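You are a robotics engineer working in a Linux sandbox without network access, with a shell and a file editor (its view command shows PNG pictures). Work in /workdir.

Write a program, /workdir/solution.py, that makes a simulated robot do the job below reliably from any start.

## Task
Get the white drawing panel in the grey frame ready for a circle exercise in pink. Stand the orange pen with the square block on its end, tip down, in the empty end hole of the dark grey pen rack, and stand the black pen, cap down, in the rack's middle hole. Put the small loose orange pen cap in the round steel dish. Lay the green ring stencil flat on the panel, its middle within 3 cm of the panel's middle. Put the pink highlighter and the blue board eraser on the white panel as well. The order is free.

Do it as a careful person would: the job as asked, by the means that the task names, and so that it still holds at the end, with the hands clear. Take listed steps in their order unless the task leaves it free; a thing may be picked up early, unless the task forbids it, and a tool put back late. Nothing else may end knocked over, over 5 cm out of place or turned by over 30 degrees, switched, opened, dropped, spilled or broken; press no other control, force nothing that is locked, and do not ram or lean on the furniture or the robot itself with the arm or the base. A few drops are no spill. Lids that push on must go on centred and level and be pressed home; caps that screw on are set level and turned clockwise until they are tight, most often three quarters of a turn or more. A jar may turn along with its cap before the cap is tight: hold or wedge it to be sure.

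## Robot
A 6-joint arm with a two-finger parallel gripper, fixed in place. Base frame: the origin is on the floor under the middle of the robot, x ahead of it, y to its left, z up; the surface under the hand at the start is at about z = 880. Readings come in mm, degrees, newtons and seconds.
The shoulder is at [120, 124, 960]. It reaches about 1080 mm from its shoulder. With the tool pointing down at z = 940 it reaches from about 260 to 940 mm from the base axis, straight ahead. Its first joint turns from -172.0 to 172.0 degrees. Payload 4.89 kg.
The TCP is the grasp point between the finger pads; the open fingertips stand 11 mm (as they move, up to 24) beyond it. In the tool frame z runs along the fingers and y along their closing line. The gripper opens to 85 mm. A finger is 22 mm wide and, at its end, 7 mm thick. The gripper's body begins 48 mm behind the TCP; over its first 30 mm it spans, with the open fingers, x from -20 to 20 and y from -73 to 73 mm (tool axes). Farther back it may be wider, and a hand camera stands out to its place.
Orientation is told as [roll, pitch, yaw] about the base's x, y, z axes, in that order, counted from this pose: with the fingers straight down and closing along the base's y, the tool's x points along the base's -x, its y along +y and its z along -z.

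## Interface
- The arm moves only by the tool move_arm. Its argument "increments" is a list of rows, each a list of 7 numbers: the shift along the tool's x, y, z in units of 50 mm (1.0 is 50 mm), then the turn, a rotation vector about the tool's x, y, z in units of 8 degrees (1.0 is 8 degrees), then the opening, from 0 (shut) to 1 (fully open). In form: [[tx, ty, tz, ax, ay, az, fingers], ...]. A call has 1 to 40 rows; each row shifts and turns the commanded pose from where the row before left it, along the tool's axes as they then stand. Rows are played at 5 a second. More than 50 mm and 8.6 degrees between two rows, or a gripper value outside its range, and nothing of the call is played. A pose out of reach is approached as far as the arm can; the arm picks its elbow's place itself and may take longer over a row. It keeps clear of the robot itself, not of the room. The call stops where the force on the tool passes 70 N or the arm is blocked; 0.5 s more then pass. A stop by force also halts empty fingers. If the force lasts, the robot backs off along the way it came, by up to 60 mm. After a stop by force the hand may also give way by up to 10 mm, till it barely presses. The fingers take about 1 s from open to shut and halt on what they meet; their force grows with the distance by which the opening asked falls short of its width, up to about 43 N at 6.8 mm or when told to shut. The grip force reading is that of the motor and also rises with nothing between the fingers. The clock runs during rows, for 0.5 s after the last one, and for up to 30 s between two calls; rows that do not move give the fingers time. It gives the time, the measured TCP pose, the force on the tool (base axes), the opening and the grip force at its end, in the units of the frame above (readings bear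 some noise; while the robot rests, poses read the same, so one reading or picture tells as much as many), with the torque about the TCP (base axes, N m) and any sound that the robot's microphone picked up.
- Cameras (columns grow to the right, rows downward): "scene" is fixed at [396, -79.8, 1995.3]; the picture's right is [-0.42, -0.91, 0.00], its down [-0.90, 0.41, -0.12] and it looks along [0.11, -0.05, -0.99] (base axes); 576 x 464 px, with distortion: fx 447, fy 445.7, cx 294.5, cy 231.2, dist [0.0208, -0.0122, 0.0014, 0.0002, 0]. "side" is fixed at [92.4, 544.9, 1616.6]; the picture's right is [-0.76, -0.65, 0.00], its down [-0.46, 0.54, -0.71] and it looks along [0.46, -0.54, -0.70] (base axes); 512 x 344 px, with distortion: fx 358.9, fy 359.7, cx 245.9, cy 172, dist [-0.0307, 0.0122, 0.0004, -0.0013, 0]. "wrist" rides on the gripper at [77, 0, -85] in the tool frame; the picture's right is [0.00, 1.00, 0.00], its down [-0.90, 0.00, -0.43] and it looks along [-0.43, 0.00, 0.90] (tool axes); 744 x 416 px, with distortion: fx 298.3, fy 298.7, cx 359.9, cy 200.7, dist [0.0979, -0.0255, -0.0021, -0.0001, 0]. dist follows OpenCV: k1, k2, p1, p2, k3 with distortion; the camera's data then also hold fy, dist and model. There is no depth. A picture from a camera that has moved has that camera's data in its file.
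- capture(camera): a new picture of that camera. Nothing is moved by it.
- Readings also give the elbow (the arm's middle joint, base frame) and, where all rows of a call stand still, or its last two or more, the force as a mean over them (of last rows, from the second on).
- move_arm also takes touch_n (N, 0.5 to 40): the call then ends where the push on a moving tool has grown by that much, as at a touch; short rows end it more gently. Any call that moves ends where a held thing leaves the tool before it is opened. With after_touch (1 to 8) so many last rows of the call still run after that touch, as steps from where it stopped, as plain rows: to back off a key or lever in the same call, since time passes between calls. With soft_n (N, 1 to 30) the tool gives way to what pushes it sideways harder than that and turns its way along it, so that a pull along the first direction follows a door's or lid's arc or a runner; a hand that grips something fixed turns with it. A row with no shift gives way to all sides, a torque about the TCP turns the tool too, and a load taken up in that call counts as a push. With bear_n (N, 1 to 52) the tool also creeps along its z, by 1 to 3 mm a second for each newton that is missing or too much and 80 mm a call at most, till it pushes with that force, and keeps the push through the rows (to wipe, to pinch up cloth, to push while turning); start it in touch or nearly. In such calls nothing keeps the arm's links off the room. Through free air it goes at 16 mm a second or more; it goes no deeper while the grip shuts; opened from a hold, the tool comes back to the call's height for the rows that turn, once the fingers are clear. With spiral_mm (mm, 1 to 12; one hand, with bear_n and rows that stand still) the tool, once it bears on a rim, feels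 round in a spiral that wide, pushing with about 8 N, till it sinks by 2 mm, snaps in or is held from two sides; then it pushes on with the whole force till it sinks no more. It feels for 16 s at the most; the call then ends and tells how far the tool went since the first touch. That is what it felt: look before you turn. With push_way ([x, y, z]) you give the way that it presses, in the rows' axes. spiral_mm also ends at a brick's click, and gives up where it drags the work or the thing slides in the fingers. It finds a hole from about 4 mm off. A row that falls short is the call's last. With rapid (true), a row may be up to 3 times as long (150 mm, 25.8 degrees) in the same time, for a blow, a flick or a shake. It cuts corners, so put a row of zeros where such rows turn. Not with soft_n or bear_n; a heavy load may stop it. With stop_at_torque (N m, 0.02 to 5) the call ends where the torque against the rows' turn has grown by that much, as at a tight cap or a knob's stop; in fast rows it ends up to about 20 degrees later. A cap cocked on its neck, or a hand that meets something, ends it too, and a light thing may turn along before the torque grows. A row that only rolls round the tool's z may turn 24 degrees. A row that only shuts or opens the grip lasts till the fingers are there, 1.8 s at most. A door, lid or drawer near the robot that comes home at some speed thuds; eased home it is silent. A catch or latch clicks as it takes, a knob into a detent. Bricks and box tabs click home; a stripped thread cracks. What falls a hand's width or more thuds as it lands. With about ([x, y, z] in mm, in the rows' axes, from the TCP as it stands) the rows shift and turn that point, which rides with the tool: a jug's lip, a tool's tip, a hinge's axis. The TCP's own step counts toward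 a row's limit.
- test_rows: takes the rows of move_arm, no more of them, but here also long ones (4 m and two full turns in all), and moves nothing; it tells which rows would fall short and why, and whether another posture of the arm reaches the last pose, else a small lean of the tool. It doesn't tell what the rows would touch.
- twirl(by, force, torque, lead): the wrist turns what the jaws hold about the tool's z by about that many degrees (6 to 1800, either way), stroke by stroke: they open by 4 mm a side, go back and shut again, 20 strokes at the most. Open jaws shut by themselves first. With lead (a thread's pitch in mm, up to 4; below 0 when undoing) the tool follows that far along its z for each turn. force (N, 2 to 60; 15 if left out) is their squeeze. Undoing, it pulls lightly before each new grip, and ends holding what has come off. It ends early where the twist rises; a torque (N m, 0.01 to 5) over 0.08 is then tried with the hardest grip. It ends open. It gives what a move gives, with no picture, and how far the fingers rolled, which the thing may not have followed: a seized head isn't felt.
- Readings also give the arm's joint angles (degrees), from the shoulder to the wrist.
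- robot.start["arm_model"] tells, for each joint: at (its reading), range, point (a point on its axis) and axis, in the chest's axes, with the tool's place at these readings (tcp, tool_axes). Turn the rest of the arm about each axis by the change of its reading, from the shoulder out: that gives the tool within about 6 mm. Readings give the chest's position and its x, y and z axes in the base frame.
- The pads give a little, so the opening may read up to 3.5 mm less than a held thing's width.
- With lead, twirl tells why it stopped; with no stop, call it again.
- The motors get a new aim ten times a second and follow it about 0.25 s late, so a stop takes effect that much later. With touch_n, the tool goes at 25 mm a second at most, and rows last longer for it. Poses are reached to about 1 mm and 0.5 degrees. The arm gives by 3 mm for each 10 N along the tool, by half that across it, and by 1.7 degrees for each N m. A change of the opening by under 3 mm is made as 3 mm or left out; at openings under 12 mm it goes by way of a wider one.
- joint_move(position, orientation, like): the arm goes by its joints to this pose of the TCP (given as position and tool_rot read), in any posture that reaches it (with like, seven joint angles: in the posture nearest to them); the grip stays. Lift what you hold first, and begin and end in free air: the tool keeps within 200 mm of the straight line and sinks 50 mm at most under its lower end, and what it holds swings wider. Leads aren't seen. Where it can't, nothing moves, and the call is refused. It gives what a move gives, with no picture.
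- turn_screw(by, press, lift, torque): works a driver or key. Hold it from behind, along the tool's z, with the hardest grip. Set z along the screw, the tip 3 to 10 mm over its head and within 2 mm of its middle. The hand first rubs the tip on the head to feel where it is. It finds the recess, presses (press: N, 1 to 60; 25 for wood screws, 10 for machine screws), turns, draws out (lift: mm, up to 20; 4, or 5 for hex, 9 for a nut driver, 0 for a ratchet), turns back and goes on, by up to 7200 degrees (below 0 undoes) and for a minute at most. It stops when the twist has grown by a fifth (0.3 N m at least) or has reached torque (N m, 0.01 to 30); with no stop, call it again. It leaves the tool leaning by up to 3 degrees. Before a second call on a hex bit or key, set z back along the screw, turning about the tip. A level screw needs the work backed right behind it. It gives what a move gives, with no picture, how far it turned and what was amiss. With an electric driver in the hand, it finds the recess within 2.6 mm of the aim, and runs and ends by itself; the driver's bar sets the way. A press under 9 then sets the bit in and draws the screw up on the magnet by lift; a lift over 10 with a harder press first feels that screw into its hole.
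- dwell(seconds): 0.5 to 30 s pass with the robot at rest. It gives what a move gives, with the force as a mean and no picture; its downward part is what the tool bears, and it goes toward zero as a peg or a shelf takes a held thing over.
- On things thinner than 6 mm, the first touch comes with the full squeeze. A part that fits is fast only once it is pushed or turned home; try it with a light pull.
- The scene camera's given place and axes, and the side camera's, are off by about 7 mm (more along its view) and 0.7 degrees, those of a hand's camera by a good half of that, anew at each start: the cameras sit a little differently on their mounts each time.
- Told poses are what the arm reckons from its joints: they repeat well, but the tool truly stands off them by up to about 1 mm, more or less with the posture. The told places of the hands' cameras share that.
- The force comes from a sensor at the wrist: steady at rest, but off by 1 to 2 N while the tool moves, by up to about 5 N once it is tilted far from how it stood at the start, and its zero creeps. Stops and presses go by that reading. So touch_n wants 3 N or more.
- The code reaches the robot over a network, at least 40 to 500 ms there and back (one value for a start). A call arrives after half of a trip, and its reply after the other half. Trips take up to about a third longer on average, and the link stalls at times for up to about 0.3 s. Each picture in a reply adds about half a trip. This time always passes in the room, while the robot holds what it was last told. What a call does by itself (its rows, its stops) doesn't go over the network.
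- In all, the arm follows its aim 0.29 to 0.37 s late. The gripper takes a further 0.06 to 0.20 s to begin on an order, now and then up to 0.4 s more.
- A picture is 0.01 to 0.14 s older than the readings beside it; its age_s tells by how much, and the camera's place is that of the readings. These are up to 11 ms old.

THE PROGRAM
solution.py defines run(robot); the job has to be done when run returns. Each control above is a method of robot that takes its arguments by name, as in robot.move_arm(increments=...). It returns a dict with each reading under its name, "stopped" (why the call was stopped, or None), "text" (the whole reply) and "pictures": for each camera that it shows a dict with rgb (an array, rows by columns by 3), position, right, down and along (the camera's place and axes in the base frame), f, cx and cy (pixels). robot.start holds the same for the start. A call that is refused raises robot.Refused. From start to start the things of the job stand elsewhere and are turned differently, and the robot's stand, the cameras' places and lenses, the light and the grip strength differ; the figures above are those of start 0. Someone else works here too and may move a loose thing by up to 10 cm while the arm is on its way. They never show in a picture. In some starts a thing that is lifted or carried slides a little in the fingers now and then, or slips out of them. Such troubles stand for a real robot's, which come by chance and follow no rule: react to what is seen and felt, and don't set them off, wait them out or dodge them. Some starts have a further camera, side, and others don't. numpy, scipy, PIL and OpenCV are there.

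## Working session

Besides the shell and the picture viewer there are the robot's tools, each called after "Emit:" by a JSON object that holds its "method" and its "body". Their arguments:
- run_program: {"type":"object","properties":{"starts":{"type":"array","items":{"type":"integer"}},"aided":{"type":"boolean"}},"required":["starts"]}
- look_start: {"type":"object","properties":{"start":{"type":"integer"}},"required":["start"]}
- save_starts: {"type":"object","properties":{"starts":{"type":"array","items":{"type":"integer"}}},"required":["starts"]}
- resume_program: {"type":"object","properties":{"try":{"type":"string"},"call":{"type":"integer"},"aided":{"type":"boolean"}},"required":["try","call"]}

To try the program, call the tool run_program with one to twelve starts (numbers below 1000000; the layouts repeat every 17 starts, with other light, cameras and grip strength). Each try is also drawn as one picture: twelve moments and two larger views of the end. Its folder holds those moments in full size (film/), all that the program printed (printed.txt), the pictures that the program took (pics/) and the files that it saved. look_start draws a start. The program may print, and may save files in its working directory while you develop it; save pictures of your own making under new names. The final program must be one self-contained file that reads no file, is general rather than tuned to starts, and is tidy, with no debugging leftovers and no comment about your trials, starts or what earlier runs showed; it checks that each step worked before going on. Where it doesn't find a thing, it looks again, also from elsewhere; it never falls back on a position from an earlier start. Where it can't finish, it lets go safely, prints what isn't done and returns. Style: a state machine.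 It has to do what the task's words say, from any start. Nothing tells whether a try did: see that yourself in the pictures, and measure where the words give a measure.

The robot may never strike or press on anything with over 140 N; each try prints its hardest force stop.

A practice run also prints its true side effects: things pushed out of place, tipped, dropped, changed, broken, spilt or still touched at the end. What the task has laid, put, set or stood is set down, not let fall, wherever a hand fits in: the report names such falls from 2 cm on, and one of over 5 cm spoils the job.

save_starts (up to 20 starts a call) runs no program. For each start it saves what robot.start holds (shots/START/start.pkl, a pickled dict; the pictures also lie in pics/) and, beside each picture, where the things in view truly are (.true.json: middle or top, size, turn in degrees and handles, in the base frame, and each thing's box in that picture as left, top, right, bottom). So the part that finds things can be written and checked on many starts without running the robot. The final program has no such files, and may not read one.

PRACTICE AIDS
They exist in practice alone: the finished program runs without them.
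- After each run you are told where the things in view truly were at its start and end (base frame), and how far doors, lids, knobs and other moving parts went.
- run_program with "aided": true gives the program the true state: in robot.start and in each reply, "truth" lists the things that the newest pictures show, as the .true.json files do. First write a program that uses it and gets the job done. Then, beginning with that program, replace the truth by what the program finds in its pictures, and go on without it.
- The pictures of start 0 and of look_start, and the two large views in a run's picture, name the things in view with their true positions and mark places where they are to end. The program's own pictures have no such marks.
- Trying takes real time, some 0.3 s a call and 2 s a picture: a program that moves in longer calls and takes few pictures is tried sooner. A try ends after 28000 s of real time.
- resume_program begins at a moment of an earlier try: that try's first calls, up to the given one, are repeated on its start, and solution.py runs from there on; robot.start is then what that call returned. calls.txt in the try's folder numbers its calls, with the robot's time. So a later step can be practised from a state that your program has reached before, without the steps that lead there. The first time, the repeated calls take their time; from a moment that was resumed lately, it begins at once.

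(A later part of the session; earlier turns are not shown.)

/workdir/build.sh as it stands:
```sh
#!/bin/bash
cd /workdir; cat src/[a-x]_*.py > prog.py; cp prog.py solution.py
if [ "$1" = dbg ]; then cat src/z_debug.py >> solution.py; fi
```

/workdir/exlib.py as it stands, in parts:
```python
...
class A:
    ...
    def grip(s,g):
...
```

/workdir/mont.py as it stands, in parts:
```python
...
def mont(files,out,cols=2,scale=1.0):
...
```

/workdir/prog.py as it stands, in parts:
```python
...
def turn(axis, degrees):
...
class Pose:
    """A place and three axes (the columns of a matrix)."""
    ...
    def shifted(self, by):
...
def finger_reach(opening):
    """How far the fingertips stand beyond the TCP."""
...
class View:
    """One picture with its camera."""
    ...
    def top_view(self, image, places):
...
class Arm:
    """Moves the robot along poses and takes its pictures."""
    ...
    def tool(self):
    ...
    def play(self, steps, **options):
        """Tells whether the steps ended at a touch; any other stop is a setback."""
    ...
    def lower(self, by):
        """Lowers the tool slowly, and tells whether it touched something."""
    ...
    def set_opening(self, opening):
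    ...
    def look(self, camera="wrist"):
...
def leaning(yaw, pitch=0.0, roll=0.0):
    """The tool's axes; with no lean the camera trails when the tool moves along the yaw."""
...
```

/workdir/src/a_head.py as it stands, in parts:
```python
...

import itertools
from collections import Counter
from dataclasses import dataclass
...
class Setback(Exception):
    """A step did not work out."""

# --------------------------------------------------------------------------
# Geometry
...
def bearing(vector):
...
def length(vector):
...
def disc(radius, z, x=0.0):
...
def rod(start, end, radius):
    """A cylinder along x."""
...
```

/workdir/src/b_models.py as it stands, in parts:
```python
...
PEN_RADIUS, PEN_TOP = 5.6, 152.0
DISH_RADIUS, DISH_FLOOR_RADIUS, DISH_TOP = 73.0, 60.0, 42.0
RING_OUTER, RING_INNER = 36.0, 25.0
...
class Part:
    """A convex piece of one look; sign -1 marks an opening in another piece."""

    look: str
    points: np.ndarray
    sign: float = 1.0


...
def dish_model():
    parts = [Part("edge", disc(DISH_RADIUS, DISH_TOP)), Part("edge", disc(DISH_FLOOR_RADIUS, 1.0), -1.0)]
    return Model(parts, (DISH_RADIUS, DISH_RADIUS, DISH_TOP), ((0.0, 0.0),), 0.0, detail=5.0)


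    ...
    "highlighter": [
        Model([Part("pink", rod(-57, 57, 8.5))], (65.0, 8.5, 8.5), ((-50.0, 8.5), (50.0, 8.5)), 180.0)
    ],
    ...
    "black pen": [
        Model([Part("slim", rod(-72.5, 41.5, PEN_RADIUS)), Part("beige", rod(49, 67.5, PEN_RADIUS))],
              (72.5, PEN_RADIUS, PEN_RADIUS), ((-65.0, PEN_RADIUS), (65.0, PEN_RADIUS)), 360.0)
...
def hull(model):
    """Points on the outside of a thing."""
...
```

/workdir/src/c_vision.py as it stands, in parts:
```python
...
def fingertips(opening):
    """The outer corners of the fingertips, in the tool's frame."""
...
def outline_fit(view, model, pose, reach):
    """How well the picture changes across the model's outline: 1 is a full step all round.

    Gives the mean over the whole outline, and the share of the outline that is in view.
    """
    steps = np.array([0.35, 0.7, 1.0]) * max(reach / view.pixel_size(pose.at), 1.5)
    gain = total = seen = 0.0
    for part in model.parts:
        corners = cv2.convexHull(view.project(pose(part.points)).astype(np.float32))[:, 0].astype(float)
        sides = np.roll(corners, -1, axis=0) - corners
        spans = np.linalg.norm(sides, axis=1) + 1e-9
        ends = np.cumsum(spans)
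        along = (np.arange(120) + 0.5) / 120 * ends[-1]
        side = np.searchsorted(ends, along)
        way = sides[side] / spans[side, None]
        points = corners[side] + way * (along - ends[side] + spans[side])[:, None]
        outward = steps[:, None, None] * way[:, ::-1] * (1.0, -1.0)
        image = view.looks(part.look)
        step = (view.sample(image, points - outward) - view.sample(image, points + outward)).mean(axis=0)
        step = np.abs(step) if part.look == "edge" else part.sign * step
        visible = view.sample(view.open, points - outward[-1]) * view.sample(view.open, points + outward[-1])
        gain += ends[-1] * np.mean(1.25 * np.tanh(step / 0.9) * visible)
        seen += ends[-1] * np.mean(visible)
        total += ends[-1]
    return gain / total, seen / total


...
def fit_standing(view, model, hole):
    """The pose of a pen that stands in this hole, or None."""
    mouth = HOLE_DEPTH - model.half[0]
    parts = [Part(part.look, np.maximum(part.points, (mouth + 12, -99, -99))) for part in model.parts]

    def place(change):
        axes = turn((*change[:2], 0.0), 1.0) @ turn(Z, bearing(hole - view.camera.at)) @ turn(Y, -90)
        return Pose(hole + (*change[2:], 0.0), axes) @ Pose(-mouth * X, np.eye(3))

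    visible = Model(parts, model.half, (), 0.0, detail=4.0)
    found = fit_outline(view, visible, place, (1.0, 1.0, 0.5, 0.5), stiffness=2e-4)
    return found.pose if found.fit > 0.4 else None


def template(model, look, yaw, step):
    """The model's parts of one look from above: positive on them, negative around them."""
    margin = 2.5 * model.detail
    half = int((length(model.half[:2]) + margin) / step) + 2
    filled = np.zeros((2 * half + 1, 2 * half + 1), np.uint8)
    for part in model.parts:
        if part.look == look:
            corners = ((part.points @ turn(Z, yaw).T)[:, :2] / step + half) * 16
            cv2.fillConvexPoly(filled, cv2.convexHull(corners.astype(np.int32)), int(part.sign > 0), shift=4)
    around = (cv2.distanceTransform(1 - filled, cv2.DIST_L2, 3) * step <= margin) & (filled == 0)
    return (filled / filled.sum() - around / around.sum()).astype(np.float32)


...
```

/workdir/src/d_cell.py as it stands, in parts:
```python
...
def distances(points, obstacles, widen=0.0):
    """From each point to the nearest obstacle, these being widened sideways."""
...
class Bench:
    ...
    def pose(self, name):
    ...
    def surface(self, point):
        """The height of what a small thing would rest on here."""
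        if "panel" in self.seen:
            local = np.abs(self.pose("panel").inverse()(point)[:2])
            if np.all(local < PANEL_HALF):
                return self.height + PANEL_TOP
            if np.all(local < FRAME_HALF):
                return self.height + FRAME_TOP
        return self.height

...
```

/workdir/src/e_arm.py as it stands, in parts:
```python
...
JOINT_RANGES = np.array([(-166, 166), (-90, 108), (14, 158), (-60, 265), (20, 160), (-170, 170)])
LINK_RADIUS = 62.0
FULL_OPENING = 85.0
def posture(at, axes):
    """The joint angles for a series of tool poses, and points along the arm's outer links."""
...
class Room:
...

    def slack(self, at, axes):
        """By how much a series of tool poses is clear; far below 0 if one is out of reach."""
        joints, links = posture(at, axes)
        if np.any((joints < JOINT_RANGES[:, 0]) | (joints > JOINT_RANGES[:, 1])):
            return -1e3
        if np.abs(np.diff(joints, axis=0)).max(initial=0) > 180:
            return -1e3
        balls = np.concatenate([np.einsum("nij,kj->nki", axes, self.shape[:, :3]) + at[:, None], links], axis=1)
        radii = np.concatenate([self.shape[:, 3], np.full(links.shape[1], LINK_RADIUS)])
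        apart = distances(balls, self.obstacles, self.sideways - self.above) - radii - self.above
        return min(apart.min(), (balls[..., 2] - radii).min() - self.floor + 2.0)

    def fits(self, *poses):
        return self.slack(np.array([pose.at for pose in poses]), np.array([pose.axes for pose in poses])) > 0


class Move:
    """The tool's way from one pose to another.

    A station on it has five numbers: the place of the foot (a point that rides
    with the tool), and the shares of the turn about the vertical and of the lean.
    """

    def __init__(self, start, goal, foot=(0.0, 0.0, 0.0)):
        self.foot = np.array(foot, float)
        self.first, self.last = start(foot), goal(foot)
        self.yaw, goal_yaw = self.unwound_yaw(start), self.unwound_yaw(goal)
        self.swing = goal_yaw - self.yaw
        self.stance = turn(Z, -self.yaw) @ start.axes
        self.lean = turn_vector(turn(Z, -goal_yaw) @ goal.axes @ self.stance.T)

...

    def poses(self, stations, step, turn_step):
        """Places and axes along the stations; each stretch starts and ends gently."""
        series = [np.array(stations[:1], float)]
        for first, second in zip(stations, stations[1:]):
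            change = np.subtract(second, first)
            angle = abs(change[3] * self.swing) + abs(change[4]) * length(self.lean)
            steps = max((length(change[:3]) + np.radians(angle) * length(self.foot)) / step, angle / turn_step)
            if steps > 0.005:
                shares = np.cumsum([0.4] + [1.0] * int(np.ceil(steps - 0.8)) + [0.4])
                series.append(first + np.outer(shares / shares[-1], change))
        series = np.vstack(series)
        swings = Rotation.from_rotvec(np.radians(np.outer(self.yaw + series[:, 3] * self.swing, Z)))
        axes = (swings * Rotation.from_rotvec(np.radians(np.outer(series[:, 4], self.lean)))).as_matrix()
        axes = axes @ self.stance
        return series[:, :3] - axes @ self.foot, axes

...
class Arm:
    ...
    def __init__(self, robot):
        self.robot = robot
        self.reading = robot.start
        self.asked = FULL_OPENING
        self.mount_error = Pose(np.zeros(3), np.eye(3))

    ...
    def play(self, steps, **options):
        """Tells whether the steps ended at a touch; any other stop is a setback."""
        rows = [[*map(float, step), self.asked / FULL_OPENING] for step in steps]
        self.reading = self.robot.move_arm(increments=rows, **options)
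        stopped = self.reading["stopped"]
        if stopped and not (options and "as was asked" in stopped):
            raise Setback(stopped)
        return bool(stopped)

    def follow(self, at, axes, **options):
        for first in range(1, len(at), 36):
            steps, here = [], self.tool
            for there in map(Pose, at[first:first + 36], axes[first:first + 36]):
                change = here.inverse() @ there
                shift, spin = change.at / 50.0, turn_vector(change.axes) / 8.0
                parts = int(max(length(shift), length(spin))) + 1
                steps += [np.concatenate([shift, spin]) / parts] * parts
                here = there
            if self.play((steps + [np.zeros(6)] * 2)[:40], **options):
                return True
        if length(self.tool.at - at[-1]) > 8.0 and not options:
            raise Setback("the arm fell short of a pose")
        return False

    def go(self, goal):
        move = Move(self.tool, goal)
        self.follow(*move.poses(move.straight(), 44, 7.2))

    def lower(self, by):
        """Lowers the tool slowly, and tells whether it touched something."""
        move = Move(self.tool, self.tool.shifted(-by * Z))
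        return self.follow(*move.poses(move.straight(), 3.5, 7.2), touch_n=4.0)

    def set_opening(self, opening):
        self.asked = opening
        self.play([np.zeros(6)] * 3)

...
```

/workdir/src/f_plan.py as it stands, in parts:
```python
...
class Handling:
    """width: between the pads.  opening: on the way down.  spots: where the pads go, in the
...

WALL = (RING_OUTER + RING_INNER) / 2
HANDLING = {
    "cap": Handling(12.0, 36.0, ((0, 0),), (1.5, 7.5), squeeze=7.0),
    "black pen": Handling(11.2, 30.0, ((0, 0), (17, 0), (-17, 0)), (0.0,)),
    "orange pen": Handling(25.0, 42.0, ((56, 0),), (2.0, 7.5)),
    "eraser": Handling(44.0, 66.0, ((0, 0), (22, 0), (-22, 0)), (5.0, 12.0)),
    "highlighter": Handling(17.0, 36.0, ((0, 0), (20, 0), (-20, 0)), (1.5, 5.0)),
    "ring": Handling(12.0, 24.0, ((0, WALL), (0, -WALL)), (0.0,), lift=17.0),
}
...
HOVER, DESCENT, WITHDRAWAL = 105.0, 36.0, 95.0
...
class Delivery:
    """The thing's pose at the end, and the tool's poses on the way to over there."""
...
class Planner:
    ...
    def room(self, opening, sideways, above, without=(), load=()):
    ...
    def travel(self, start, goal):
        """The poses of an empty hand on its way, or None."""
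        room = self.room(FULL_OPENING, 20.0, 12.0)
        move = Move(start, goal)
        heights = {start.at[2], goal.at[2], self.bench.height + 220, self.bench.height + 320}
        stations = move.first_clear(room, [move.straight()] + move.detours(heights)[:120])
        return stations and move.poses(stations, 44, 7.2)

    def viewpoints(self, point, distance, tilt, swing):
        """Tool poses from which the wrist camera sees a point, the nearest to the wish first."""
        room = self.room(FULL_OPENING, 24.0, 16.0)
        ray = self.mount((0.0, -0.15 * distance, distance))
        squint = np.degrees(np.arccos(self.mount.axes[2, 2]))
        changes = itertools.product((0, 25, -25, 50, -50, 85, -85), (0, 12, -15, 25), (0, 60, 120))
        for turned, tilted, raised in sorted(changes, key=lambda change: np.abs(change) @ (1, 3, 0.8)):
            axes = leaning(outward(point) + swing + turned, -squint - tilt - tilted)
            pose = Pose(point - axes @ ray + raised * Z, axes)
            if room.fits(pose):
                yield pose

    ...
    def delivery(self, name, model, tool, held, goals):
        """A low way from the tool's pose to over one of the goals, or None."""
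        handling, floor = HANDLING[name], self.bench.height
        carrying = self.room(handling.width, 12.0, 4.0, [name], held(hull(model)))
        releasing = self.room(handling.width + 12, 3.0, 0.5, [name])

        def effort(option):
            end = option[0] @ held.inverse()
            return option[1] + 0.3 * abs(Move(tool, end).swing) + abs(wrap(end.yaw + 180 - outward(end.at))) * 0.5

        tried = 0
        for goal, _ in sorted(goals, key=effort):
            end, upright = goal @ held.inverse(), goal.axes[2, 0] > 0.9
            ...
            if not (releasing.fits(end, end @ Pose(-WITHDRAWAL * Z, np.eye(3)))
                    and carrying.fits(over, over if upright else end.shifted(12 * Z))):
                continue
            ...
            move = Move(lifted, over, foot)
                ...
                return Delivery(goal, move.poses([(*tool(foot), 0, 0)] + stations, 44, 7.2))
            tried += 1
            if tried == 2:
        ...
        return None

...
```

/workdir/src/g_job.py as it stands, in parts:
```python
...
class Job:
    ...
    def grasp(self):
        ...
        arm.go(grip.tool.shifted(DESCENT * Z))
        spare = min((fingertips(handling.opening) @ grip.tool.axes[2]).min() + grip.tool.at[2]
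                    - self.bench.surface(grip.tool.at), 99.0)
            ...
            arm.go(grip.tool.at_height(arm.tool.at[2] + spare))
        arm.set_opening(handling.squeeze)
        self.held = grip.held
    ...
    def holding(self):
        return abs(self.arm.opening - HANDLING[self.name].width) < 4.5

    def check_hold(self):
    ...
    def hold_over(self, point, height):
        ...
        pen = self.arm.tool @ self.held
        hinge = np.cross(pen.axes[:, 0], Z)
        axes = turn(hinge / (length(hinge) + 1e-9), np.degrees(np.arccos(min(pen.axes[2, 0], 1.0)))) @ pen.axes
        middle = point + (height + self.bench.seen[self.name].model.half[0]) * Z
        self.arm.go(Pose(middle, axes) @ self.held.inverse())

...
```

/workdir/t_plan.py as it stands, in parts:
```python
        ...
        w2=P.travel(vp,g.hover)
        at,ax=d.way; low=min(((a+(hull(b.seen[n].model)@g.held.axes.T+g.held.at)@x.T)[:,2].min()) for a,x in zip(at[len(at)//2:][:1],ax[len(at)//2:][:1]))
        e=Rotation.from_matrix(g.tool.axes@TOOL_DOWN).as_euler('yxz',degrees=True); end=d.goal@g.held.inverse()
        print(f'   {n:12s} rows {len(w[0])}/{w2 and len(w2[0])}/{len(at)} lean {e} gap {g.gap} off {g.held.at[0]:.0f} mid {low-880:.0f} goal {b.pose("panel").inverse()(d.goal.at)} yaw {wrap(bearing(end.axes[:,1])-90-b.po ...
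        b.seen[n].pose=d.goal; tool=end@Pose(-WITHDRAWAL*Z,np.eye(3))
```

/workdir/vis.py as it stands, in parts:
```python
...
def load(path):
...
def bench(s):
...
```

View /workdir/v/b.png

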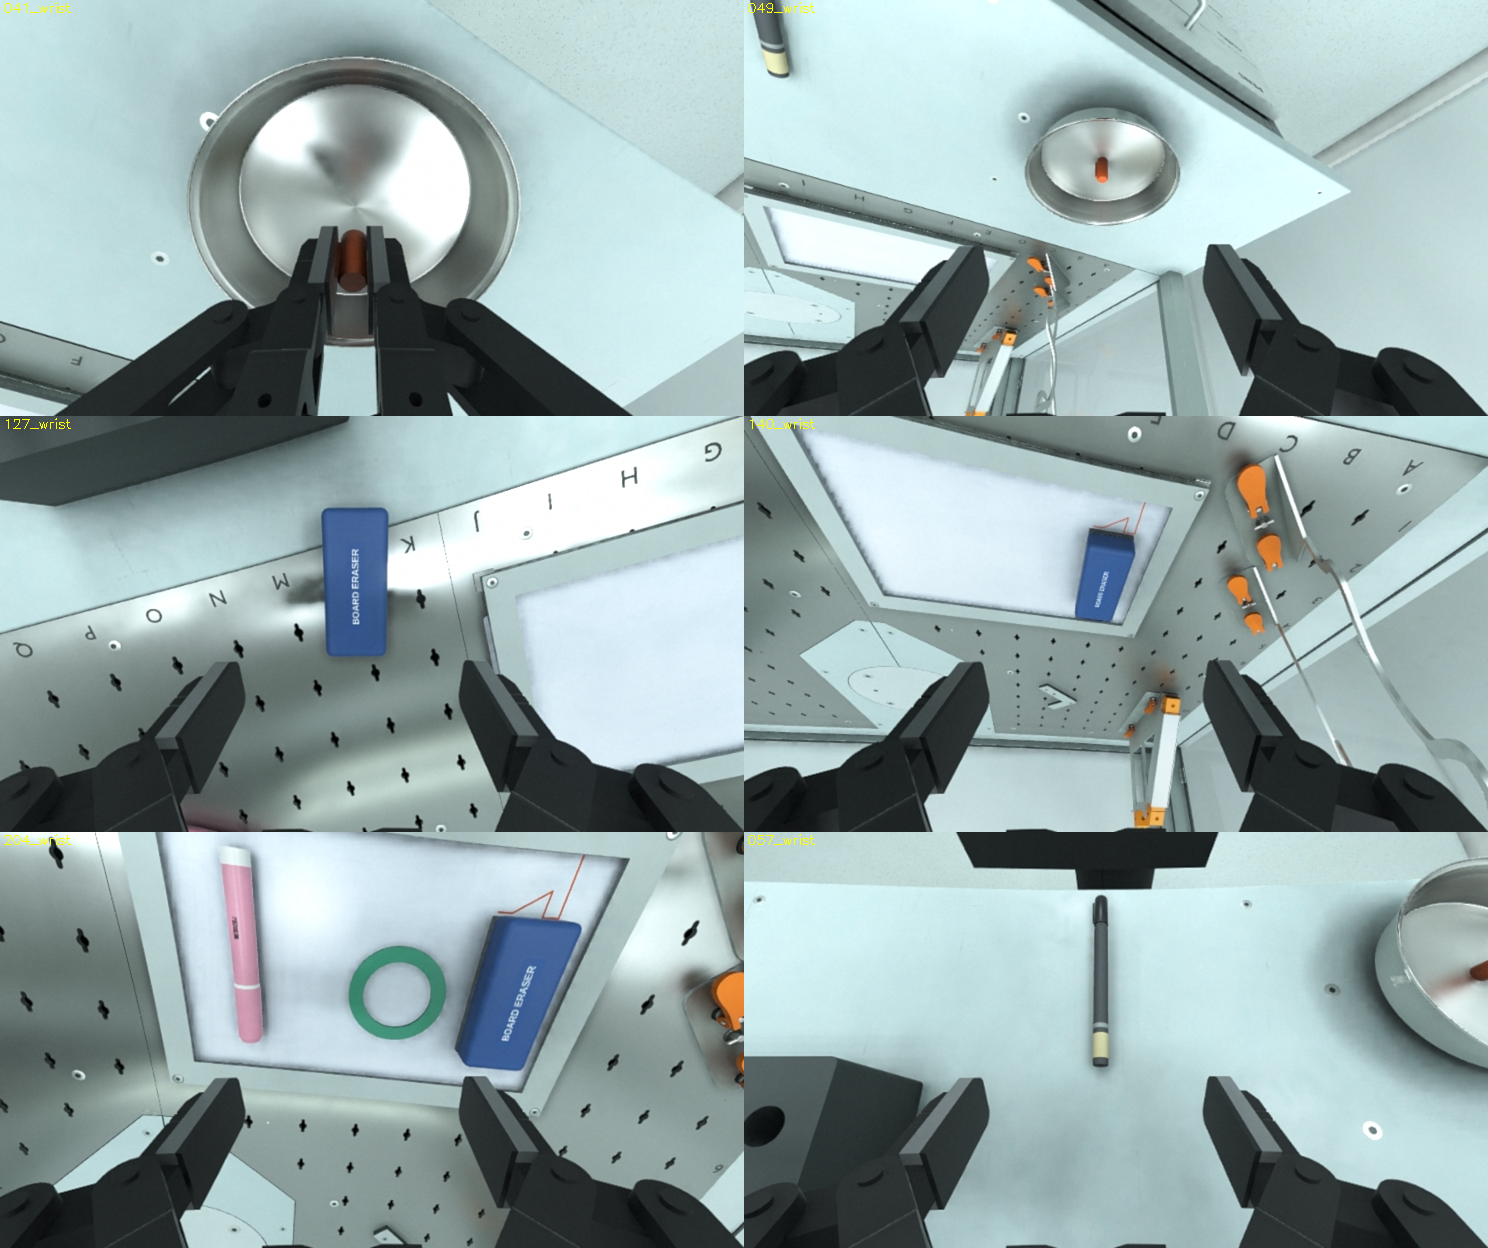

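```bash
cd /workdir; ./build.sh; cp prog.py solution.py; cat >> solution.py <<'E'

LOG=open('log.txt','w')
def log(*a): LOG.write(' '.join(map(str,a))+'\n'); LOG.flush()
def run(robot):
    np.set_printoptions(precision=1,suppress=True)
    arm=Arm(robot)
    home=np.array([400.,-560,880])
    def where():
        arm.look(); return np.array([t for t in arm.reading['truth'] if t['name']=='circle stencil'][0]['centre'],float)
    arm.go(Pose(np.array([400,-520,1100.]),leaning(-50)))
    k=0
    for rep in range(3):
      for off,go,gc,pre in ((0,82,0,0),(0,82,68,0),(0,82,0,3),(30.5,24,0,3),(30.5,24,0,6),(30.5,24,10,3)):
        k+=1; yaw=-30-(k*13)%60
        c=where(); ax=leaning(yaw); arm.set_opening(go)
        p=c+ax[:,1]*off; z=880+finger_reach(go)
        arm.go(Pose(np.array([p[0],p[1],z+14]),ax)); arm.lower(20); z0=arm.tool.at[2]
        try:
            if pre: arm.play([[0,0,pre/50,0,0,0],[0]*6])
            f0=arm.reading['contact_force'][2]
            arm.set_opening(gc); z1=arm.tool.at[2]; f1=arm.reading['contact_force'][2]; o=arm.opening; g=arm.reading['grasp_force']
            t0=arm.reading['time']
            arm.play([[0,0,-(pre+5)/50,0,0,0],[0,0,-12/50,0,0,0]])
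            base=home+ax[:,1]*off; base[2]=z+17
            for i in range(6):
                arm.go(Pose(base+(0,0 if i%2 else -80,0),ax)); arm.play([np.zeros(6)]*4)
            res='held'
        except Setback as e: res='LOST'
        log(off,gc,pre,'yaw',yaw,f'z {z0-z:.1f} {z1-z0:+.1f} F {f0} {f1} o {o} g {g}',res,round(arm.reading['time']-t0,1))
        if res=='held':
            try: arm.lower(25)
            except Setback: log('   lost on lowering')
        try: arm.set_opening(go)
        except Setback: arm.set_opening(go)
        arm.go(arm.tool.shifted(80*Z))
E
```

```text
(no output)
```

Emit:
{"method": "run_program", "body": {"starts": [0], "aided": true}}

```text
start 0: the program ran to its end; ended at 530 s after 294 calls; force stops 0; side effects: none; picture: runs/009_start0/film.png
truly, at the start (base frame, mm): pen middle [809.0, 167.0, 894.0], turned 107.0 degrees; pen rack first hole top [540.0, -166.0, 886.0], turned -90.0 degrees; worn pen middle [432.0, -22.0, 886.0], turned -90.0 degrees; pen cap middle [540.0, 69.0, 893.0], turned -90.0 degrees; steel parts dish middle [440.0, 237.0, 901.0], turned -44.0 degrees; circle stencil middle [397.0, -478.0, 881.0], turned 43.0 degrees; white drawing panel top [798.0, 74.0, 885.0], turned -90.0 degrees; highlighter middle [857.0, -358.0, 888.0], turned 56.0 degrees; board eraser middle [674.0, -170.0, 894.0], turned 165.0 degrees; pen middle [540.0, -208.0, 961.0], turned -86.0 degrees; pen middle [540.0, -292.0, 961.0], turned -88.0 degrees; pen rack middle [540.0, -250.0, 914.0], turned -90.0 degrees; pen middle [540.0, -334.0, 961.0], turned -93.0 degrees; pen cap middle [369.0, -23.0, 885.0], turned -90.0 degrees; white drawing panel middle [798.0, 67.0, 884.0], turned -90.0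 degrees; drawing frame middle [800.0, 75.0, 883.0], turned -90.0 degrees
truly, at the end (base frame, mm): pen middle [809.0, 167.0, 894.0], turned 107.0 degrees; pen rack first hole top [540.0, -166.0, 886.0], turned -90.0 degrees; worn pen middle [432.0, -22.0, 886.0], turned -90.0 degrees; pen cap middle [540.0, 69.0, 893.0], turned -90.0 degrees; steel parts dish middle [440.0, 237.0, 901.0], turned -44.0 degrees; circle stencil middle [402.0, -560.0, 881.0], turned -139.0 degrees; white drawing panel top [798.0, 74.0, 885.0], turned -90.0 degrees; highlighter middle [857.0, -358.0, 888.0], turned 56.0 degrees; board eraser middle [674.0, -170.0, 894.0], turned 165.0 degrees; emergency stop middle [340.0, -620.0, 785.0], slid to 0.0 (shut 0.0, open 8.0); pen middle [540.0, -334.0, 961.0], turned -93.0 degrees; ruler middle [672.0, -578.0, 882.0], turned -88.0 degrees; pen middle [540.0, -292.0, 961.0], turned -88.0 degrees; light knob middle [355.0, -320.0, 785.0], turned to 90.0 degrees (shut 0.0, open 90.0); pen rack middle [540.0, -250.0, 914.0], turned -90.0 degrees; pen middle [540.0, -208.0, 961.0], turned -86.0 degrees
truly, parts that move: emergency stop slides from 0 (shut) to 8 (open) mm: 0 at the start, 0 to 0 on the way, 0 at the end; light knob turns from 0 (shut) to 90 (open) degrees: 90 at the start, 90 to 90 on the way, 90 at the end; main switch turns from 0 (shut) to 90 (open) degrees: 90 at the start, 90 to 90 on the way, 90 at the end; wand switch slides from 0 (shut) to 8 (open) mm: 0 at the start, 0 to 0 on the way, 0 at the end
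```

```bash
cd /workdir; cat $(ls -d runs/* | tail -1)/log.txt
```

```text
0 0 0 yaw -43 z 0.1 +4.3 F 1.0 10.5 o 71.6 g 40.4 LOST 14.9
0 68 0 yaw -56 z 0.3 +3.8 F 1.6 8.6 o 71.6 g 20.8 held 23.9
0 0 3 yaw -69 z 0.0 +4.4 F 6.9 16.1 o 71.6 g 40.1 LOST 14.1
30.5 0 3 yaw -82 z 0.3 +0.5 F 6.6 7.6 o 12.8 g 38.0 LOST 1.3
30.5 0 6 yaw -35 z 0.2 +0.4 F 12.5 12.7 o 12.8 g 36.8 LOST 6.1
30.5 10 3 yaw -48 z 0.3 +0.2 F 6.1 7.4 o 13.3 g 20.3 LOST 9.4
0 0 0 yaw -61 z -0.1 +4.5 F 1.7 10.1 o 71.6 g 38.1 LOST 6.5
0 68 0 yaw -74 z 0.3 +3.7 F 1.3 8.1 o 71.9 g 20.0 held 23.7
0 0 3 yaw -87 z 0.3 +4.1 F 7.1 14.5 o 71.9 g 42.0 held 24.1
   lost on lowering
30.5 0 3 yaw -40 z 0.1 +0.5 F 7.7 8.5 o 13.3 g 39.0 LOST 21.0
30.5 0 6 yaw -53 z 0.2 +0.4 F 12.6 13.6 o 13.3 g 42.7 LOST 20.7
30.5 10 3 yaw -66 z 0.1 +0.4 F 7.2 7.8 o 13.3 g 18.5 LOST 1.2
0 0 0 yaw -79 z 0.4 +4.1 F 1.5 9.2 o 71.9 g 41.0 LOST 21.6
0 68 0 yaw -32 z 0.4 +3.6 F 1.9 10.1 o 71.6 g 16.0 held 24.4
0 0 3 yaw -45 z -0.1 +4.4 F 6.5 14.6 o 71.6 g 39.8 LOST 1.5
30.5 0 3 yaw -58 z -0.0 +0.5 F 7.1 8.1 o 13.3 g 42.3 LOST 14.0
30.5 0 6 yaw -71 z 0.1 +0.4 F 13.4 13.4 o 12.8 g 42.5 LOST 13.6
30.5 10 3 yaw -84 z 0.4 +0.3 F 6.6 7.3 o 13.3 g 14.2 held 23.8
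```

```bash
cd /workdir; export OMP_NUM_THREADS=1 OPENBLAS_NUM_THREADS=1; cat > t_p.py <<'E'
from vis import load
from prog import *
from mont import mont
E=Pose(np.array([3,3.3,2.4]),turn([-.24,-.12,.31],1))
def top(n,c,z,yaw=0,r=90,run='008_start0'):
    v=View(load(f'runs/{run}/pics/{n}_wrist.png')); v.camera=v.told@E
    o=np.arange(-r,r,r/250); xs,ys=np.meshgrid(o,o)
    P=np.stack([xs,ys,0*xs],-1)@turn(Z,yaw).T+(*c,z)
    a=v.top_view(v.rgb,P)[:,:,::-1].astype(np.uint8).copy()
    for x in range(-r,r,10):
        u=int((x+r)*250/r); cv2.line(a,(u,290),(u,300 if x%50 else 320),(0,0,255),1)
    return a
mont([top('041',(440,237),894),top('028',(440,237),894),top('041',(440,237),922),top('145',(857,-358),888.5,56),top('057',(432,-22),886),top('103',(499,70),890,9)],'v/a.png',3)
E
python3 t_p.py
```

```text
(no output)
```

View /workdir/v/a.png

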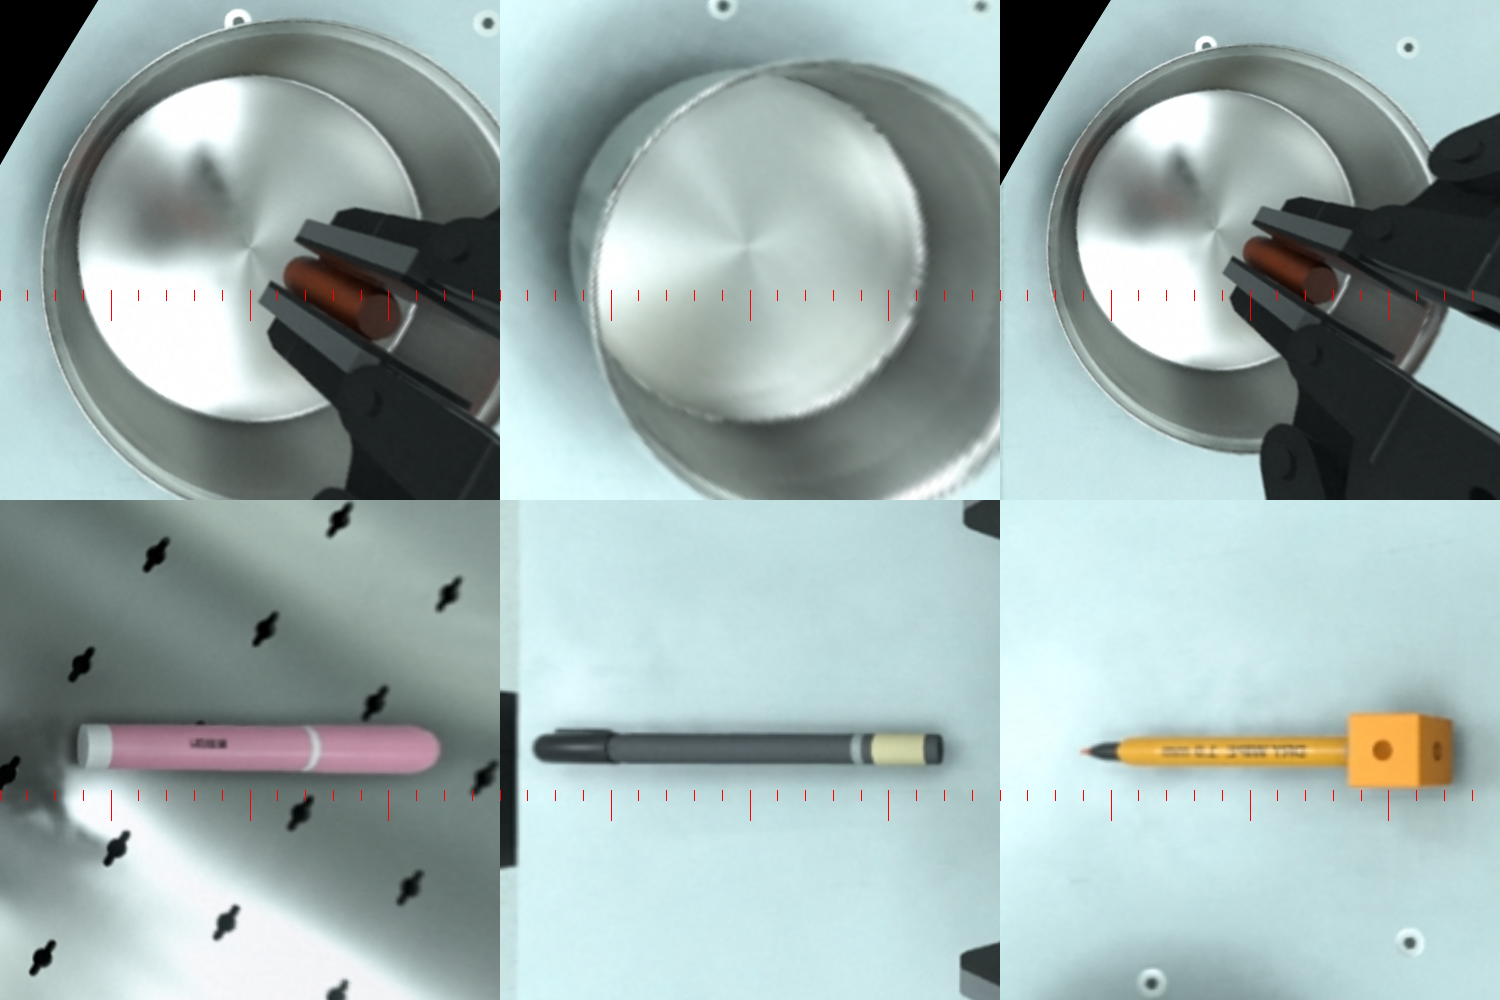

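```bash
cd /workdir; export OMP_NUM_THREADS=1 OPENBLAS_NUM_THREADS=1; cat > ed.py <<'E'
def sub(f,a,b,n=1):
    p='/workdir/src/'+f; s=open(p).read()
    assert a in s,(f,a)
    assert n==0 or s.count(a)==n,(f,a,s.count(a))
    open(p,'w').write(s.replace(a,b))
def between(f,a,b,new):
    p='/workdir/src/'+f; s=open(p).read()
    i=s.index(a); j=s.index(b,i+1) if b else len(s)
    open(p,'w').write(s[:i]+new+s[j:])
E
python3 - <<'E'
from ed import *
sub('a_head.py','import itertools\n','import heapq\nimport itertools\n')
f='b_models.py'
sub(f,'DISH_RADIUS, DISH_FLOOR_RADIUS, DISH_TOP = 73.0, 60.0, 42.0','DISH_RADIUS, DISH_TOP, DISH_FLOOR_RADIUS, DISH_FLOOR = 73.0, 42.0, 62.0, 14.0')
sub(f,'disc(DISH_FLOOR_RADIUS, 1.0), -1.0)','disc(DISH_FLOOR_RADIUS, DISH_FLOOR), -1.0)')
sub(f,'''one look; sign -1 marks an opening in another piece."""''','''one look, and how much it counts; below 0 it is an opening in another."""''')
sub(f,'    sign: float = 1.0','    weight: float = 1.0')
sub(f,'rod(-57, 57, 8.5))], (65.0, 8.5, 8.5)','rod(-58, 58, 8.5))], (67.0, 8.5, 8.5)')
sub(f,'Part("beige", rod(49, 67.5, PEN_RADIUS))]','Part("beige", rod(49, 67.5, PEN_RADIUS), 2.5)]')
f='c_vision.py'
sub(f,'part.sign * step','np.sign(part.weight) * step')
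sub(f,'''        gain += ends[-1] * np.mean(1.25 * np.tanh(step / 0.9) * visible)
        seen += ends[-1] * np.mean(visible)
        total += ends[-1]
''','''        weight = abs(part.weight) * ends[-1]
        gain += weight * np.mean(1.25 * np.tanh(step / 0.9) * visible)
        seen += weight * np.mean(visible)
        total += weight
''')
sub(f,'int(part.sign > 0)','int(part.weight > 0)')
sub(f,'(mouth + 12, -99, -99))) for','(mouth + 12, -99, -99)), part.weight) for')
f='d_cell.py'
sub(f,'''        """The height of what a small thing would rest on here."""
''','''        """The height of what a small thing would rest on here."""
        if "dish" in self.seen and length((point - self.pose("dish").at)[:2]) < DISH_FLOOR_RADIUS:
            return self.height + DISH_FLOOR
''')
sub(f,'< 18.0','< 21.0')
f='e_arm.py'
between(f,'    def slack(self','class Move:','''    def slack(self, at, axes):
        """By how much each of a series of tool poses is clear; far below 0 if it is out of reach."""
        joints, links = posture(at, axes)
        balls = np.concatenate([np.einsum("nij,kj->nki", axes, self.shape[:, :3]) + at[:, None], links], axis=1)
        radii = np.concatenate([self.shape[:, 3], np.full(links.shape[1], LINK_RADIUS)])
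        apart = distances(balls, self.obstacles, self.sideways - self.above) - self.above
        slack = (np.minimum(apart, balls[..., 2] - self.floor + 2.0) - radii).min(axis=1)
        return np.where(np.all((joints > JOINT_RANGES[:, 0]) & (joints < JOINT_RANGES[:, 1]), axis=1), slack, -1e3)

    def fits(self, *poses):
        return all(self.slack(pose.at[None], pose.axes[None])[0] > 0 for pose in poses)


''')
between(f,'    def poses(self, stations','# ---------','''    def poses(self, stations):
        """The tool's places and axes at these stations."""
        swings = Rotation.from_rotvec(np.radians(np.outer(self.yaw + stations[:, 3] * self.swing, Z)))
        leans = Rotation.from_rotvec(np.radians(np.outer(stations[:, 4], self.lean)))
        axes = (swings * leans).as_matrix() @ self.stance
        return stations[:, :3] - axes @ self.foot, axes

    def way(self, stations=None, step=44.0, turn_step=7.2):
        """The poses through the stations, or straight to the goal; each stretch starts and ends gently."""
        stations = self.ends if stations is None else stations
        series = [np.array(stations[:1], float)]
        for first, second in zip(stations, stations[1:]):
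            change = np.subtract(second, first)
            angle = abs(change[3] * self.swing) + abs(change[4]) * length(self.lean)
            steps = max((length(change[:3]) + np.radians(angle) * length(self.foot)) / step, angle / turn_step)
            shares = np.cumsum([0.4] + [1.0] * int(np.ceil(steps - 0.8)) + [0.4])
            series.append(first + np.outer(shares / shares[-1], change))
        return self.poses(np.vstack(series))

    def is_clear(self, room, first, second, least):
        for step in (80.0, 14.0):
            at, axes = self.way([first, second], step, 0.35 * step)
            if room.slack(at, axes).min() <= least or np.abs(np.diff(posture(at, axes)[0], axis=0)).max() > 180:
                return False
        return True

    def waypoints(self, heights):
        """Stations spread around the straight line, at these heights, with and without the lean."""
        first, last = self.ends[:, :2]
        span = length(last - first) + 1e-6
        along = turn(Z, bearing(last - first))[:2, :2]
        places = [(*first, 0.0), (*last, 1.0)]
        for ahead, aside in itertools.product(np.arange(-150, span + 200, 90), np.arange(-360, 361, 90)):
            places.append((*(first + along @ (ahead, aside)), np.clip(ahead / span, 0, 1)))
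        leans = (0, 1) if length(self.lean) > 15 else (1,)
        return [(x, y, z, share, lean) for x, y, share in places for z in heights for lean in leans]

    def search(self, room, heights, height_cost):
        """The stations of a short clear way (A*), or None.  It may be as tight as it is at the start."""
        least = np.clip(room.slack(*self.poses(self.ends[:1]))[0] - 1.0, -40.0, 0.0)
        if not height_cost and self.is_clear(room, *self.ends, least):
            return self.ends
        nodes = np.array(self.waypoints({*heights, *self.ends[:, 2]}))
        free = np.concatenate([room.slack(*self.poses(part)) > 0 for part in np.array_split(nodes, 20)])
        nodes = np.vstack([self.ends, nodes[free]])
        rate = 1 + height_cost * (np.maximum(nodes[:, 2] - min(heights), 0) + 0.5 * length(self.lean) * nodes[:, 4])
        ahead = 1.2 * np.linalg.norm(nodes[:, :3] - nodes[1, :3], axis=1)
        queue, reached, checks = [(0.0, 0.0, (0,))], np.zeros(len(nodes), bool), 0
        while queue and checks < 900:
            _, cost, path = heapq.heappop(queue)
            node = path[-1]
            if reached[node]:
                continue
            checks += 1
            if node and not self.is_clear(room, nodes[path[-2]], nodes[node], 0.0 if path[-2] else least):
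                continue
            if node == 1:
                return nodes[list(path)]
            reached[node] = True
            change = nodes - nodes[node]
            flat = np.hypot(change[:, 0], change[:, 1])
            costs = cost + 40 + np.hypot(flat, change[:, 2]) * (rate + rate[node]) / 2
            for other in np.flatnonzero(~reached & ((flat < 1) | (np.abs(change[:, 2]) < 1))):
                heapq.heappush(queue, (costs[other] + ahead[other], costs[other], (*path, other)))
        return None


''')
sub(f,'        self.first, self.last = start(foot), goal(foot)\n','        self.ends = np.array([(*start(foot), 0, 0), (*goal(foot), 1, 1)])\n')
sub(f,'''        self.asked = FULL_OPENING
        self.mount''','''        self.aim, self.asked = self.tool, FULL_OPENING
        self.mount''')
sub(f,'''        stopped = self.reading["stopped"]
''','''        stopped = self.reading["stopped"]
        if stopped or np.any(steps):
            self.aim = self.tool
''')
sub(f,'steps, here = [], self.tool','steps, here = [], self.aim')
between(f,'    def go(self','    def set_opening','''    def go(self, goal):
        self.follow(*Move(self.tool, goal).way())

    def lower(self, by):
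        """Lowers the tool slowly, and tells whether it touched something."""
        return self.follow(*Move(self.tool, self.tool.shifted(-by * Z)).way(step=3.5), touch_n=4.0)

''')
f='f_plan.py'
sub(f,'WALL = (RING_OUTER + RING_INNER) / 2\n','')
sub(f,'Handling(12.0, 24.0, ((0, WALL), (0, -WALL)), (0.0,), lift=17.0)','Handling(72.0, 82.0, ((0, 0),), (0.0,), lift=17.0, squeeze=68.0)')
between(f,'        room = self.room(FULL_OPENING, 20.0','    def viewpoints','''        move = Move(start, goal)
        stations = move.search(self.room(FULL_OPENING, 20.0, 12.0), self.bench.height + np.array([220, 320]), 0.0)
        return None if stations is None else move.way(stations)

''')
between(f,'            stations = move.first_clear','            tried += 1','''            stations = move.search(carrying, height + np.array([0, 13, 25, 140]), 0.06)
            if stations is not None:
                return Delivery(goal, move.way([(*tool(foot), 0, 0), *stations]))
''')
sub(f,'self.room(handling.width + 12, 3.0','self.room(handling.width + 12, 3.0')
f='g_job.py'
between(f,'        spare = min(','        arm.set_opening(handling.squeeze)','''        spare = grip.tool(fingertips(handling.opening))[:, 2].min() - self.bench.surface(grip.tool.at)
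        touched = arm.lower(DESCENT + (spare + 6.0 if grip.gap < 3.0 else 0.0))
        if touched and arm.tool.at[2] > grip.tool.at[2] - spare + 4.0:
            raise Setback("the fingers met something on their way down")
        if touched and grip.gap:
            arm.go(arm.tool.shifted(spare * Z))
''')
sub(f,'''        return abs(self.arm.opening - HANDLING[self.name].width) < 4.5
''','''        handling = HANDLING[self.name]
        return abs(self.arm.opening - handling.width) < 4.5 and self.arm.opening > handling.squeeze + 2.0
''')
between(f,'        hinge = np.cross(pen','        middle = point','''        hinge = np.degrees(np.cross(pen.axes[:, 0], Z))
        axes = pen.axes if length(hinge) < 1.2 else turn(hinge, 1.0) @ pen.axes
''')
sub(f,'''        middle = point + (height + self.bench.seen[self.name].model.half[0]) * Z
''','''        middle = point + height * Z + self.bench.seen[self.name].model.half[0] * axes[:, 0]
''')
s=open('t_plan.py').read()
s=s.replace("at,ax=d.way; low=min(((a+(hull(b.seen[n].model)@g.held.axes.T+g.held.at)@x.T)[:,2].min()) for a,x in zip(at[len(at)//2:][:1],ax[len(at)//2:][:1]))","at,ax=d.way; lows=np.array([Pose(a,x)(g.held(hull(b.seen[n].model)))[:,2].min() for a,x in zip(at,ax)])-880")
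s=s.replace("mid {low-880:.0f}","h {np.median(lows):.0f}/{lows.max():.0f}")
open('t_plan.py','w').write(s)
E
./build.sh dbg; (python3 t_plan.py 0 1 2 3 4 5 6 7 8 > o1.txt & python3 t_plan.py 9 10 11 12 13 14 15 16 > o2.txt; wait); head -8 o1.txt; cat o1.txt o2.txt | grep -E "ring|no |None|Trace|t=[2-9]|t=1[0-9]" | cut -c1-130
```

```text
== 0
   cap          rows 7/6/12 lean [0. 0. 8.] gap 1.5 off 0 h 51/51 goal [-358.  163.   28.] yaw 30 t=0.6
   black pen    rows 11/13/60 lean [45.  0. -0.] gap 0.0 off 12 h 103/110 goal [-258. -324.   78.] yaw 0 t=5.9
   orange pen   rows 13/14/12 lean [ 0.  0. 17.] gap 7.5 off 56 h 31/31 goal [-300.    0.    9.] yaw 10 t=0.7
   orange pen   rows 7/12/30 lean [45.  0. 10.] gap 2.0 off 37 h 98/110 goal [-258. -240.   74.] yaw 0 t=3.2
   eraser       rows 7/6/14 lean [  0.   0. -15.] gap 5.0 off 0 h 36/36 goal [ 0. 90. 19.] yaw 0 t=0.4
   highlighter  rows 14/16/14 lean [-12.   0.  56.] gap 1.5 off 0 h 36/36 goal [  0. -90.  14.] yaw 0 t=0.4
   ring         rows 20/6/26 lean [  0.   0. -55.] gap 0.0 off 0 h 17/17 goal [0. 0. 6.] yaw 0 t=1.0
   black pen    rows 11/13/60 lean [45.  0. -0.] gap 0.0 off 12 h 103/110 goal [-258. -324.   78.] yaw 0 t=5.9
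   orange pen   rows 7/12/30 lean [45.  0. 10.] gap 2.0 off 37 h 98/110 goal [-258. -240.   74.] yaw 0 t=3.2
   ring         rows 20/6/26 lean [  0.   0. -55.] gap 0.0 off 0 h 17/17 goal [0. 0. 6.] yaw 0 t=1.0
   black pen    rows 11/14/56 lean [45.  0. -0.] gap 0.0 off 12 h 104/110 goal [-258. -324.   78.] yaw 0 t=5.7
   orange pen   rows 6/13/30 lean [45. -0.  3.] gap 2.0 off 37 h 98/110 goal [-258. -240.   74.] yaw 0 t=3.0
   ring         rows 22/6/30 lean [  0.   0. -56.] gap 0.0 off 0 h 17/17 goal [0. 0. 6.] yaw 0 t=2.4
   black pen    rows 11/13/31 lean [45.  0. -0.] gap 0.0 off 12 h 32/110 goal [-258. -324.   78.] yaw 0 t=5.8
   orange pen   rows 6/13/29 lean [45.  0.  9.] gap 2.0 off 37 h 98/110 goal [-258. -240.   74.] yaw 0 t=3.3
   ring         rows 25/6/31 lean [  0.   0. -52.] gap 0.0 off 0 h 17/17 goal [0. 0. 6.] yaw 0 t=2.7
   black pen    rows 14/13/37 lean [45.  0. -0.] gap 0.0 off 12 h 104/110 goal [-258. -324.   78.] yaw 0 t=4.6
   orange pen   rows 7/12/31 lean [45.  0. 11.] gap 2.0 off 37 h 98/110 goal [-258. -240.   74.] yaw 0 t=2.7
   ring         rows 20/6/27 lean [  0.   0. -57.] gap 0.0 off 0 h 17/17 goal [0. 0. 6.] yaw 0 t=2.4
   black pen    rows 12/13/58 lean [45.  0. -0.] gap 0.0 off 12 h 104/110 goal [-258. -324.   78.] yaw 0 t=5.1
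   orange pen   rows 7/12/30 lean [45.  0. 10.] gap 2.0 off 37 h 98/110 goal [-258. -240.   74.] yaw 0 t=2.7
   ring         rows 24/6/31 lean [  0.   0. -53.] gap 0.0 off 0 h 17/17 goal [0. 0. 6.] yaw 0 t=2.2
   black pen    rows 12/13/58 lean [45.  0. -0.] gap 0.0 off 12 h 104/110 goal [-258. -324.   78.] yaw 0 t=4.6
   orange pen   rows 7/12/30 lean [45.  0. 10.] gap 2.0 off 37 h 98/110 goal [-258. -240.   74.] yaw 0 t=2.3
   ring         rows 26/6/29 lean [  0.   0. -62.] gap 0.0 off 0 h 17/17 goal [0. 0. 6.] yaw 0 t=2.6
   black pen    rows 13/15/24 lean [ 45.   0. -45.] gap 0.0 off 12 h 33/110 goal [-258. -324.   78.] yaw 0 t=5.1
   orange pen   rows 6/12/27 lean [ 45.  -0. -41.] gap 2.0 off 37 h 98/110 goal [-258. -240.   74.] yaw 0 t=3.0
   ring         rows 21/6/31 lean [  0.   0. -90.] gap 0.0 off 0 h 17/17 goal [0. 0. 6.] yaw 0 t=2.2
   black pen    rows 10/14/39 lean [ 45.   0. -45.] gap 0.0 off 12 h 91/110 goal [-258. -324.   78.] yaw 0 t=4.2
   ring         rows 19/12/29 lean [   0.    0. -123.] gap 0.0 off 0 h 17/17 goal [0. 0. 6.] yaw 0 t=2.0
   black pen    rows 13/13/58 lean [45.  0. -0.] gap 0.0 off 12 h 104/110 goal [-258. -324.   78.] yaw 0 t=4.8
   ring         rows 17/6/30 lean [  0.   0. -53.] gap 0.0 off 0 h 17/17 goal [0. 0. 6.] yaw 0 t=1.0
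   black pen    rows 12/14/31 lean [ 45.   0. -45.] gap 0.0 off 12 h 32/110 goal [-258. -324.   78.] yaw 0 t=5.8
   orange pen   rows 6/12/25 lean [ 45.   0. -41.] gap 2.0 off 37 h 98/110 goal [-258. -240.   74.] yaw 0 t=3.5
   ring         rows 19/6/29 lean [  0.   0. -88.] gap 0.0 off 0 h 17/17 goal [0. 0. 6.] yaw 0 t=1.6
   black pen    rows 11/13/37 lean [45.  0. -0.] gap 0.0 off 12 h 104/110 goal [-258. -324.   78.] yaw 0 t=4.6
   orange pen   rows 7/13/31 lean [45.  0. 11.] gap 2.0 off 37 h 98/110 goal [-258. -240.   74.] yaw 0 t=2.5
   ring         rows 16/6/29 lean [  0.   0. -54.] gap 0.0 off 0 h 17/17 goal [0. 0. 6.] yaw 0 t=1.2
   black pen    rows 12/13/58 lean [45.  0. -0.] gap 0.0 off 12 h 104/110 goal [-258. -324.   78.] yaw 0 t=5.4
   orange pen   rows 7/12/30 lean [45.  0. 16.] gap 2.0 off 37 h 98/110 goal [-258. -240.   74.] yaw 0 t=3.0
   ring         rows 25/6/31 lean [  0.   0. -55.] gap 0.0 off 0 h 17/17 goal [0. 0. 6.] yaw 0 t=2.4
   black pen    rows 12/14/56 lean [45.  0. -0.] gap 0.0 off 12 h 104/110 goal [-258. -324.   78.] yaw 0 t=6.3
   orange pen   rows 6/12/30 lean [45. -0.  3.] gap 2.0 off 37 h 98/110 goal [-258. -240.   74.] yaw 0 t=3.2
   ring         rows 20/6/25 lean [  0.   0. -52.] gap 0.0 off 0 h 17/17 goal [0. 0. 6.] yaw 0 t=1.3
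   black pen    rows 12/14/55 lean [ 45.   0. -45.] gap 0.0 off 12 h 104/110 goal [-258. -324.   78.] yaw 0 t=5.1
   orange pen   rows 7/12/30 lean [ 45.   0. -41.] gap 2.0 off 37 h 98/110 goal [-258. -240.   74.] yaw 0 t=2.9
   ring         rows 13/12/28 lean [  0.   0. -55.] gap 0.0 off 0 h 17/17 goal [0. 0. 6.] yaw 0 t=1.2
   black pen    rows 9/13/31 lean [ 45.   0. -45.] gap 0.0 off 12 h 32/110 goal [-258. -324.   78.] yaw 0 t=5.2
   orange pen   rows 6/12/25 lean [ 45.   0. -41.] gap 2.0 off 37 h 98/110 goal [-258. -240.   74.] yaw 0 t=2.2
   ring         rows 21/6/27 lean [  0.   0. -96.] gap 0.0 off 0 h 17/17 goal [0. 0. 6.] yaw 0 t=1.8
   black pen    rows 14/14/37 lean [45.  0. -0.] gap 0.0 off 12 h 104/110 goal [-258. -324.   78.] yaw 0 t=4.6
   orange pen   rows 8/13/31 lean [45.  0.  4.] gap 2.0 off 37 h 98/110 goal [-258. -240.   74.] yaw 0 t=2.8
   ring         rows 21/6/29 lean [  0.   0. -66.] gap 0.0 off 0 h 17/17 goal [0. 0. 6.] yaw 0 t=2.4
   black pen    rows 13/13/37 lean [45.  0. -0.] gap 0.0 off 12 h 104/110 goal [-258. -324.   78.] yaw 0 t=4.4
   orange pen   rows 7/12/31 lean [45.  0. 11.] gap 2.0 off 37 h 98/110 goal [-258. -240.   74.] yaw 0 t=2.7
   ring         rows 20/6/27 lean [  0.   0. -57.] gap 0.0 off 0 h 17/17 goal [0. 0. 6.] yaw 0 t=2.4
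```

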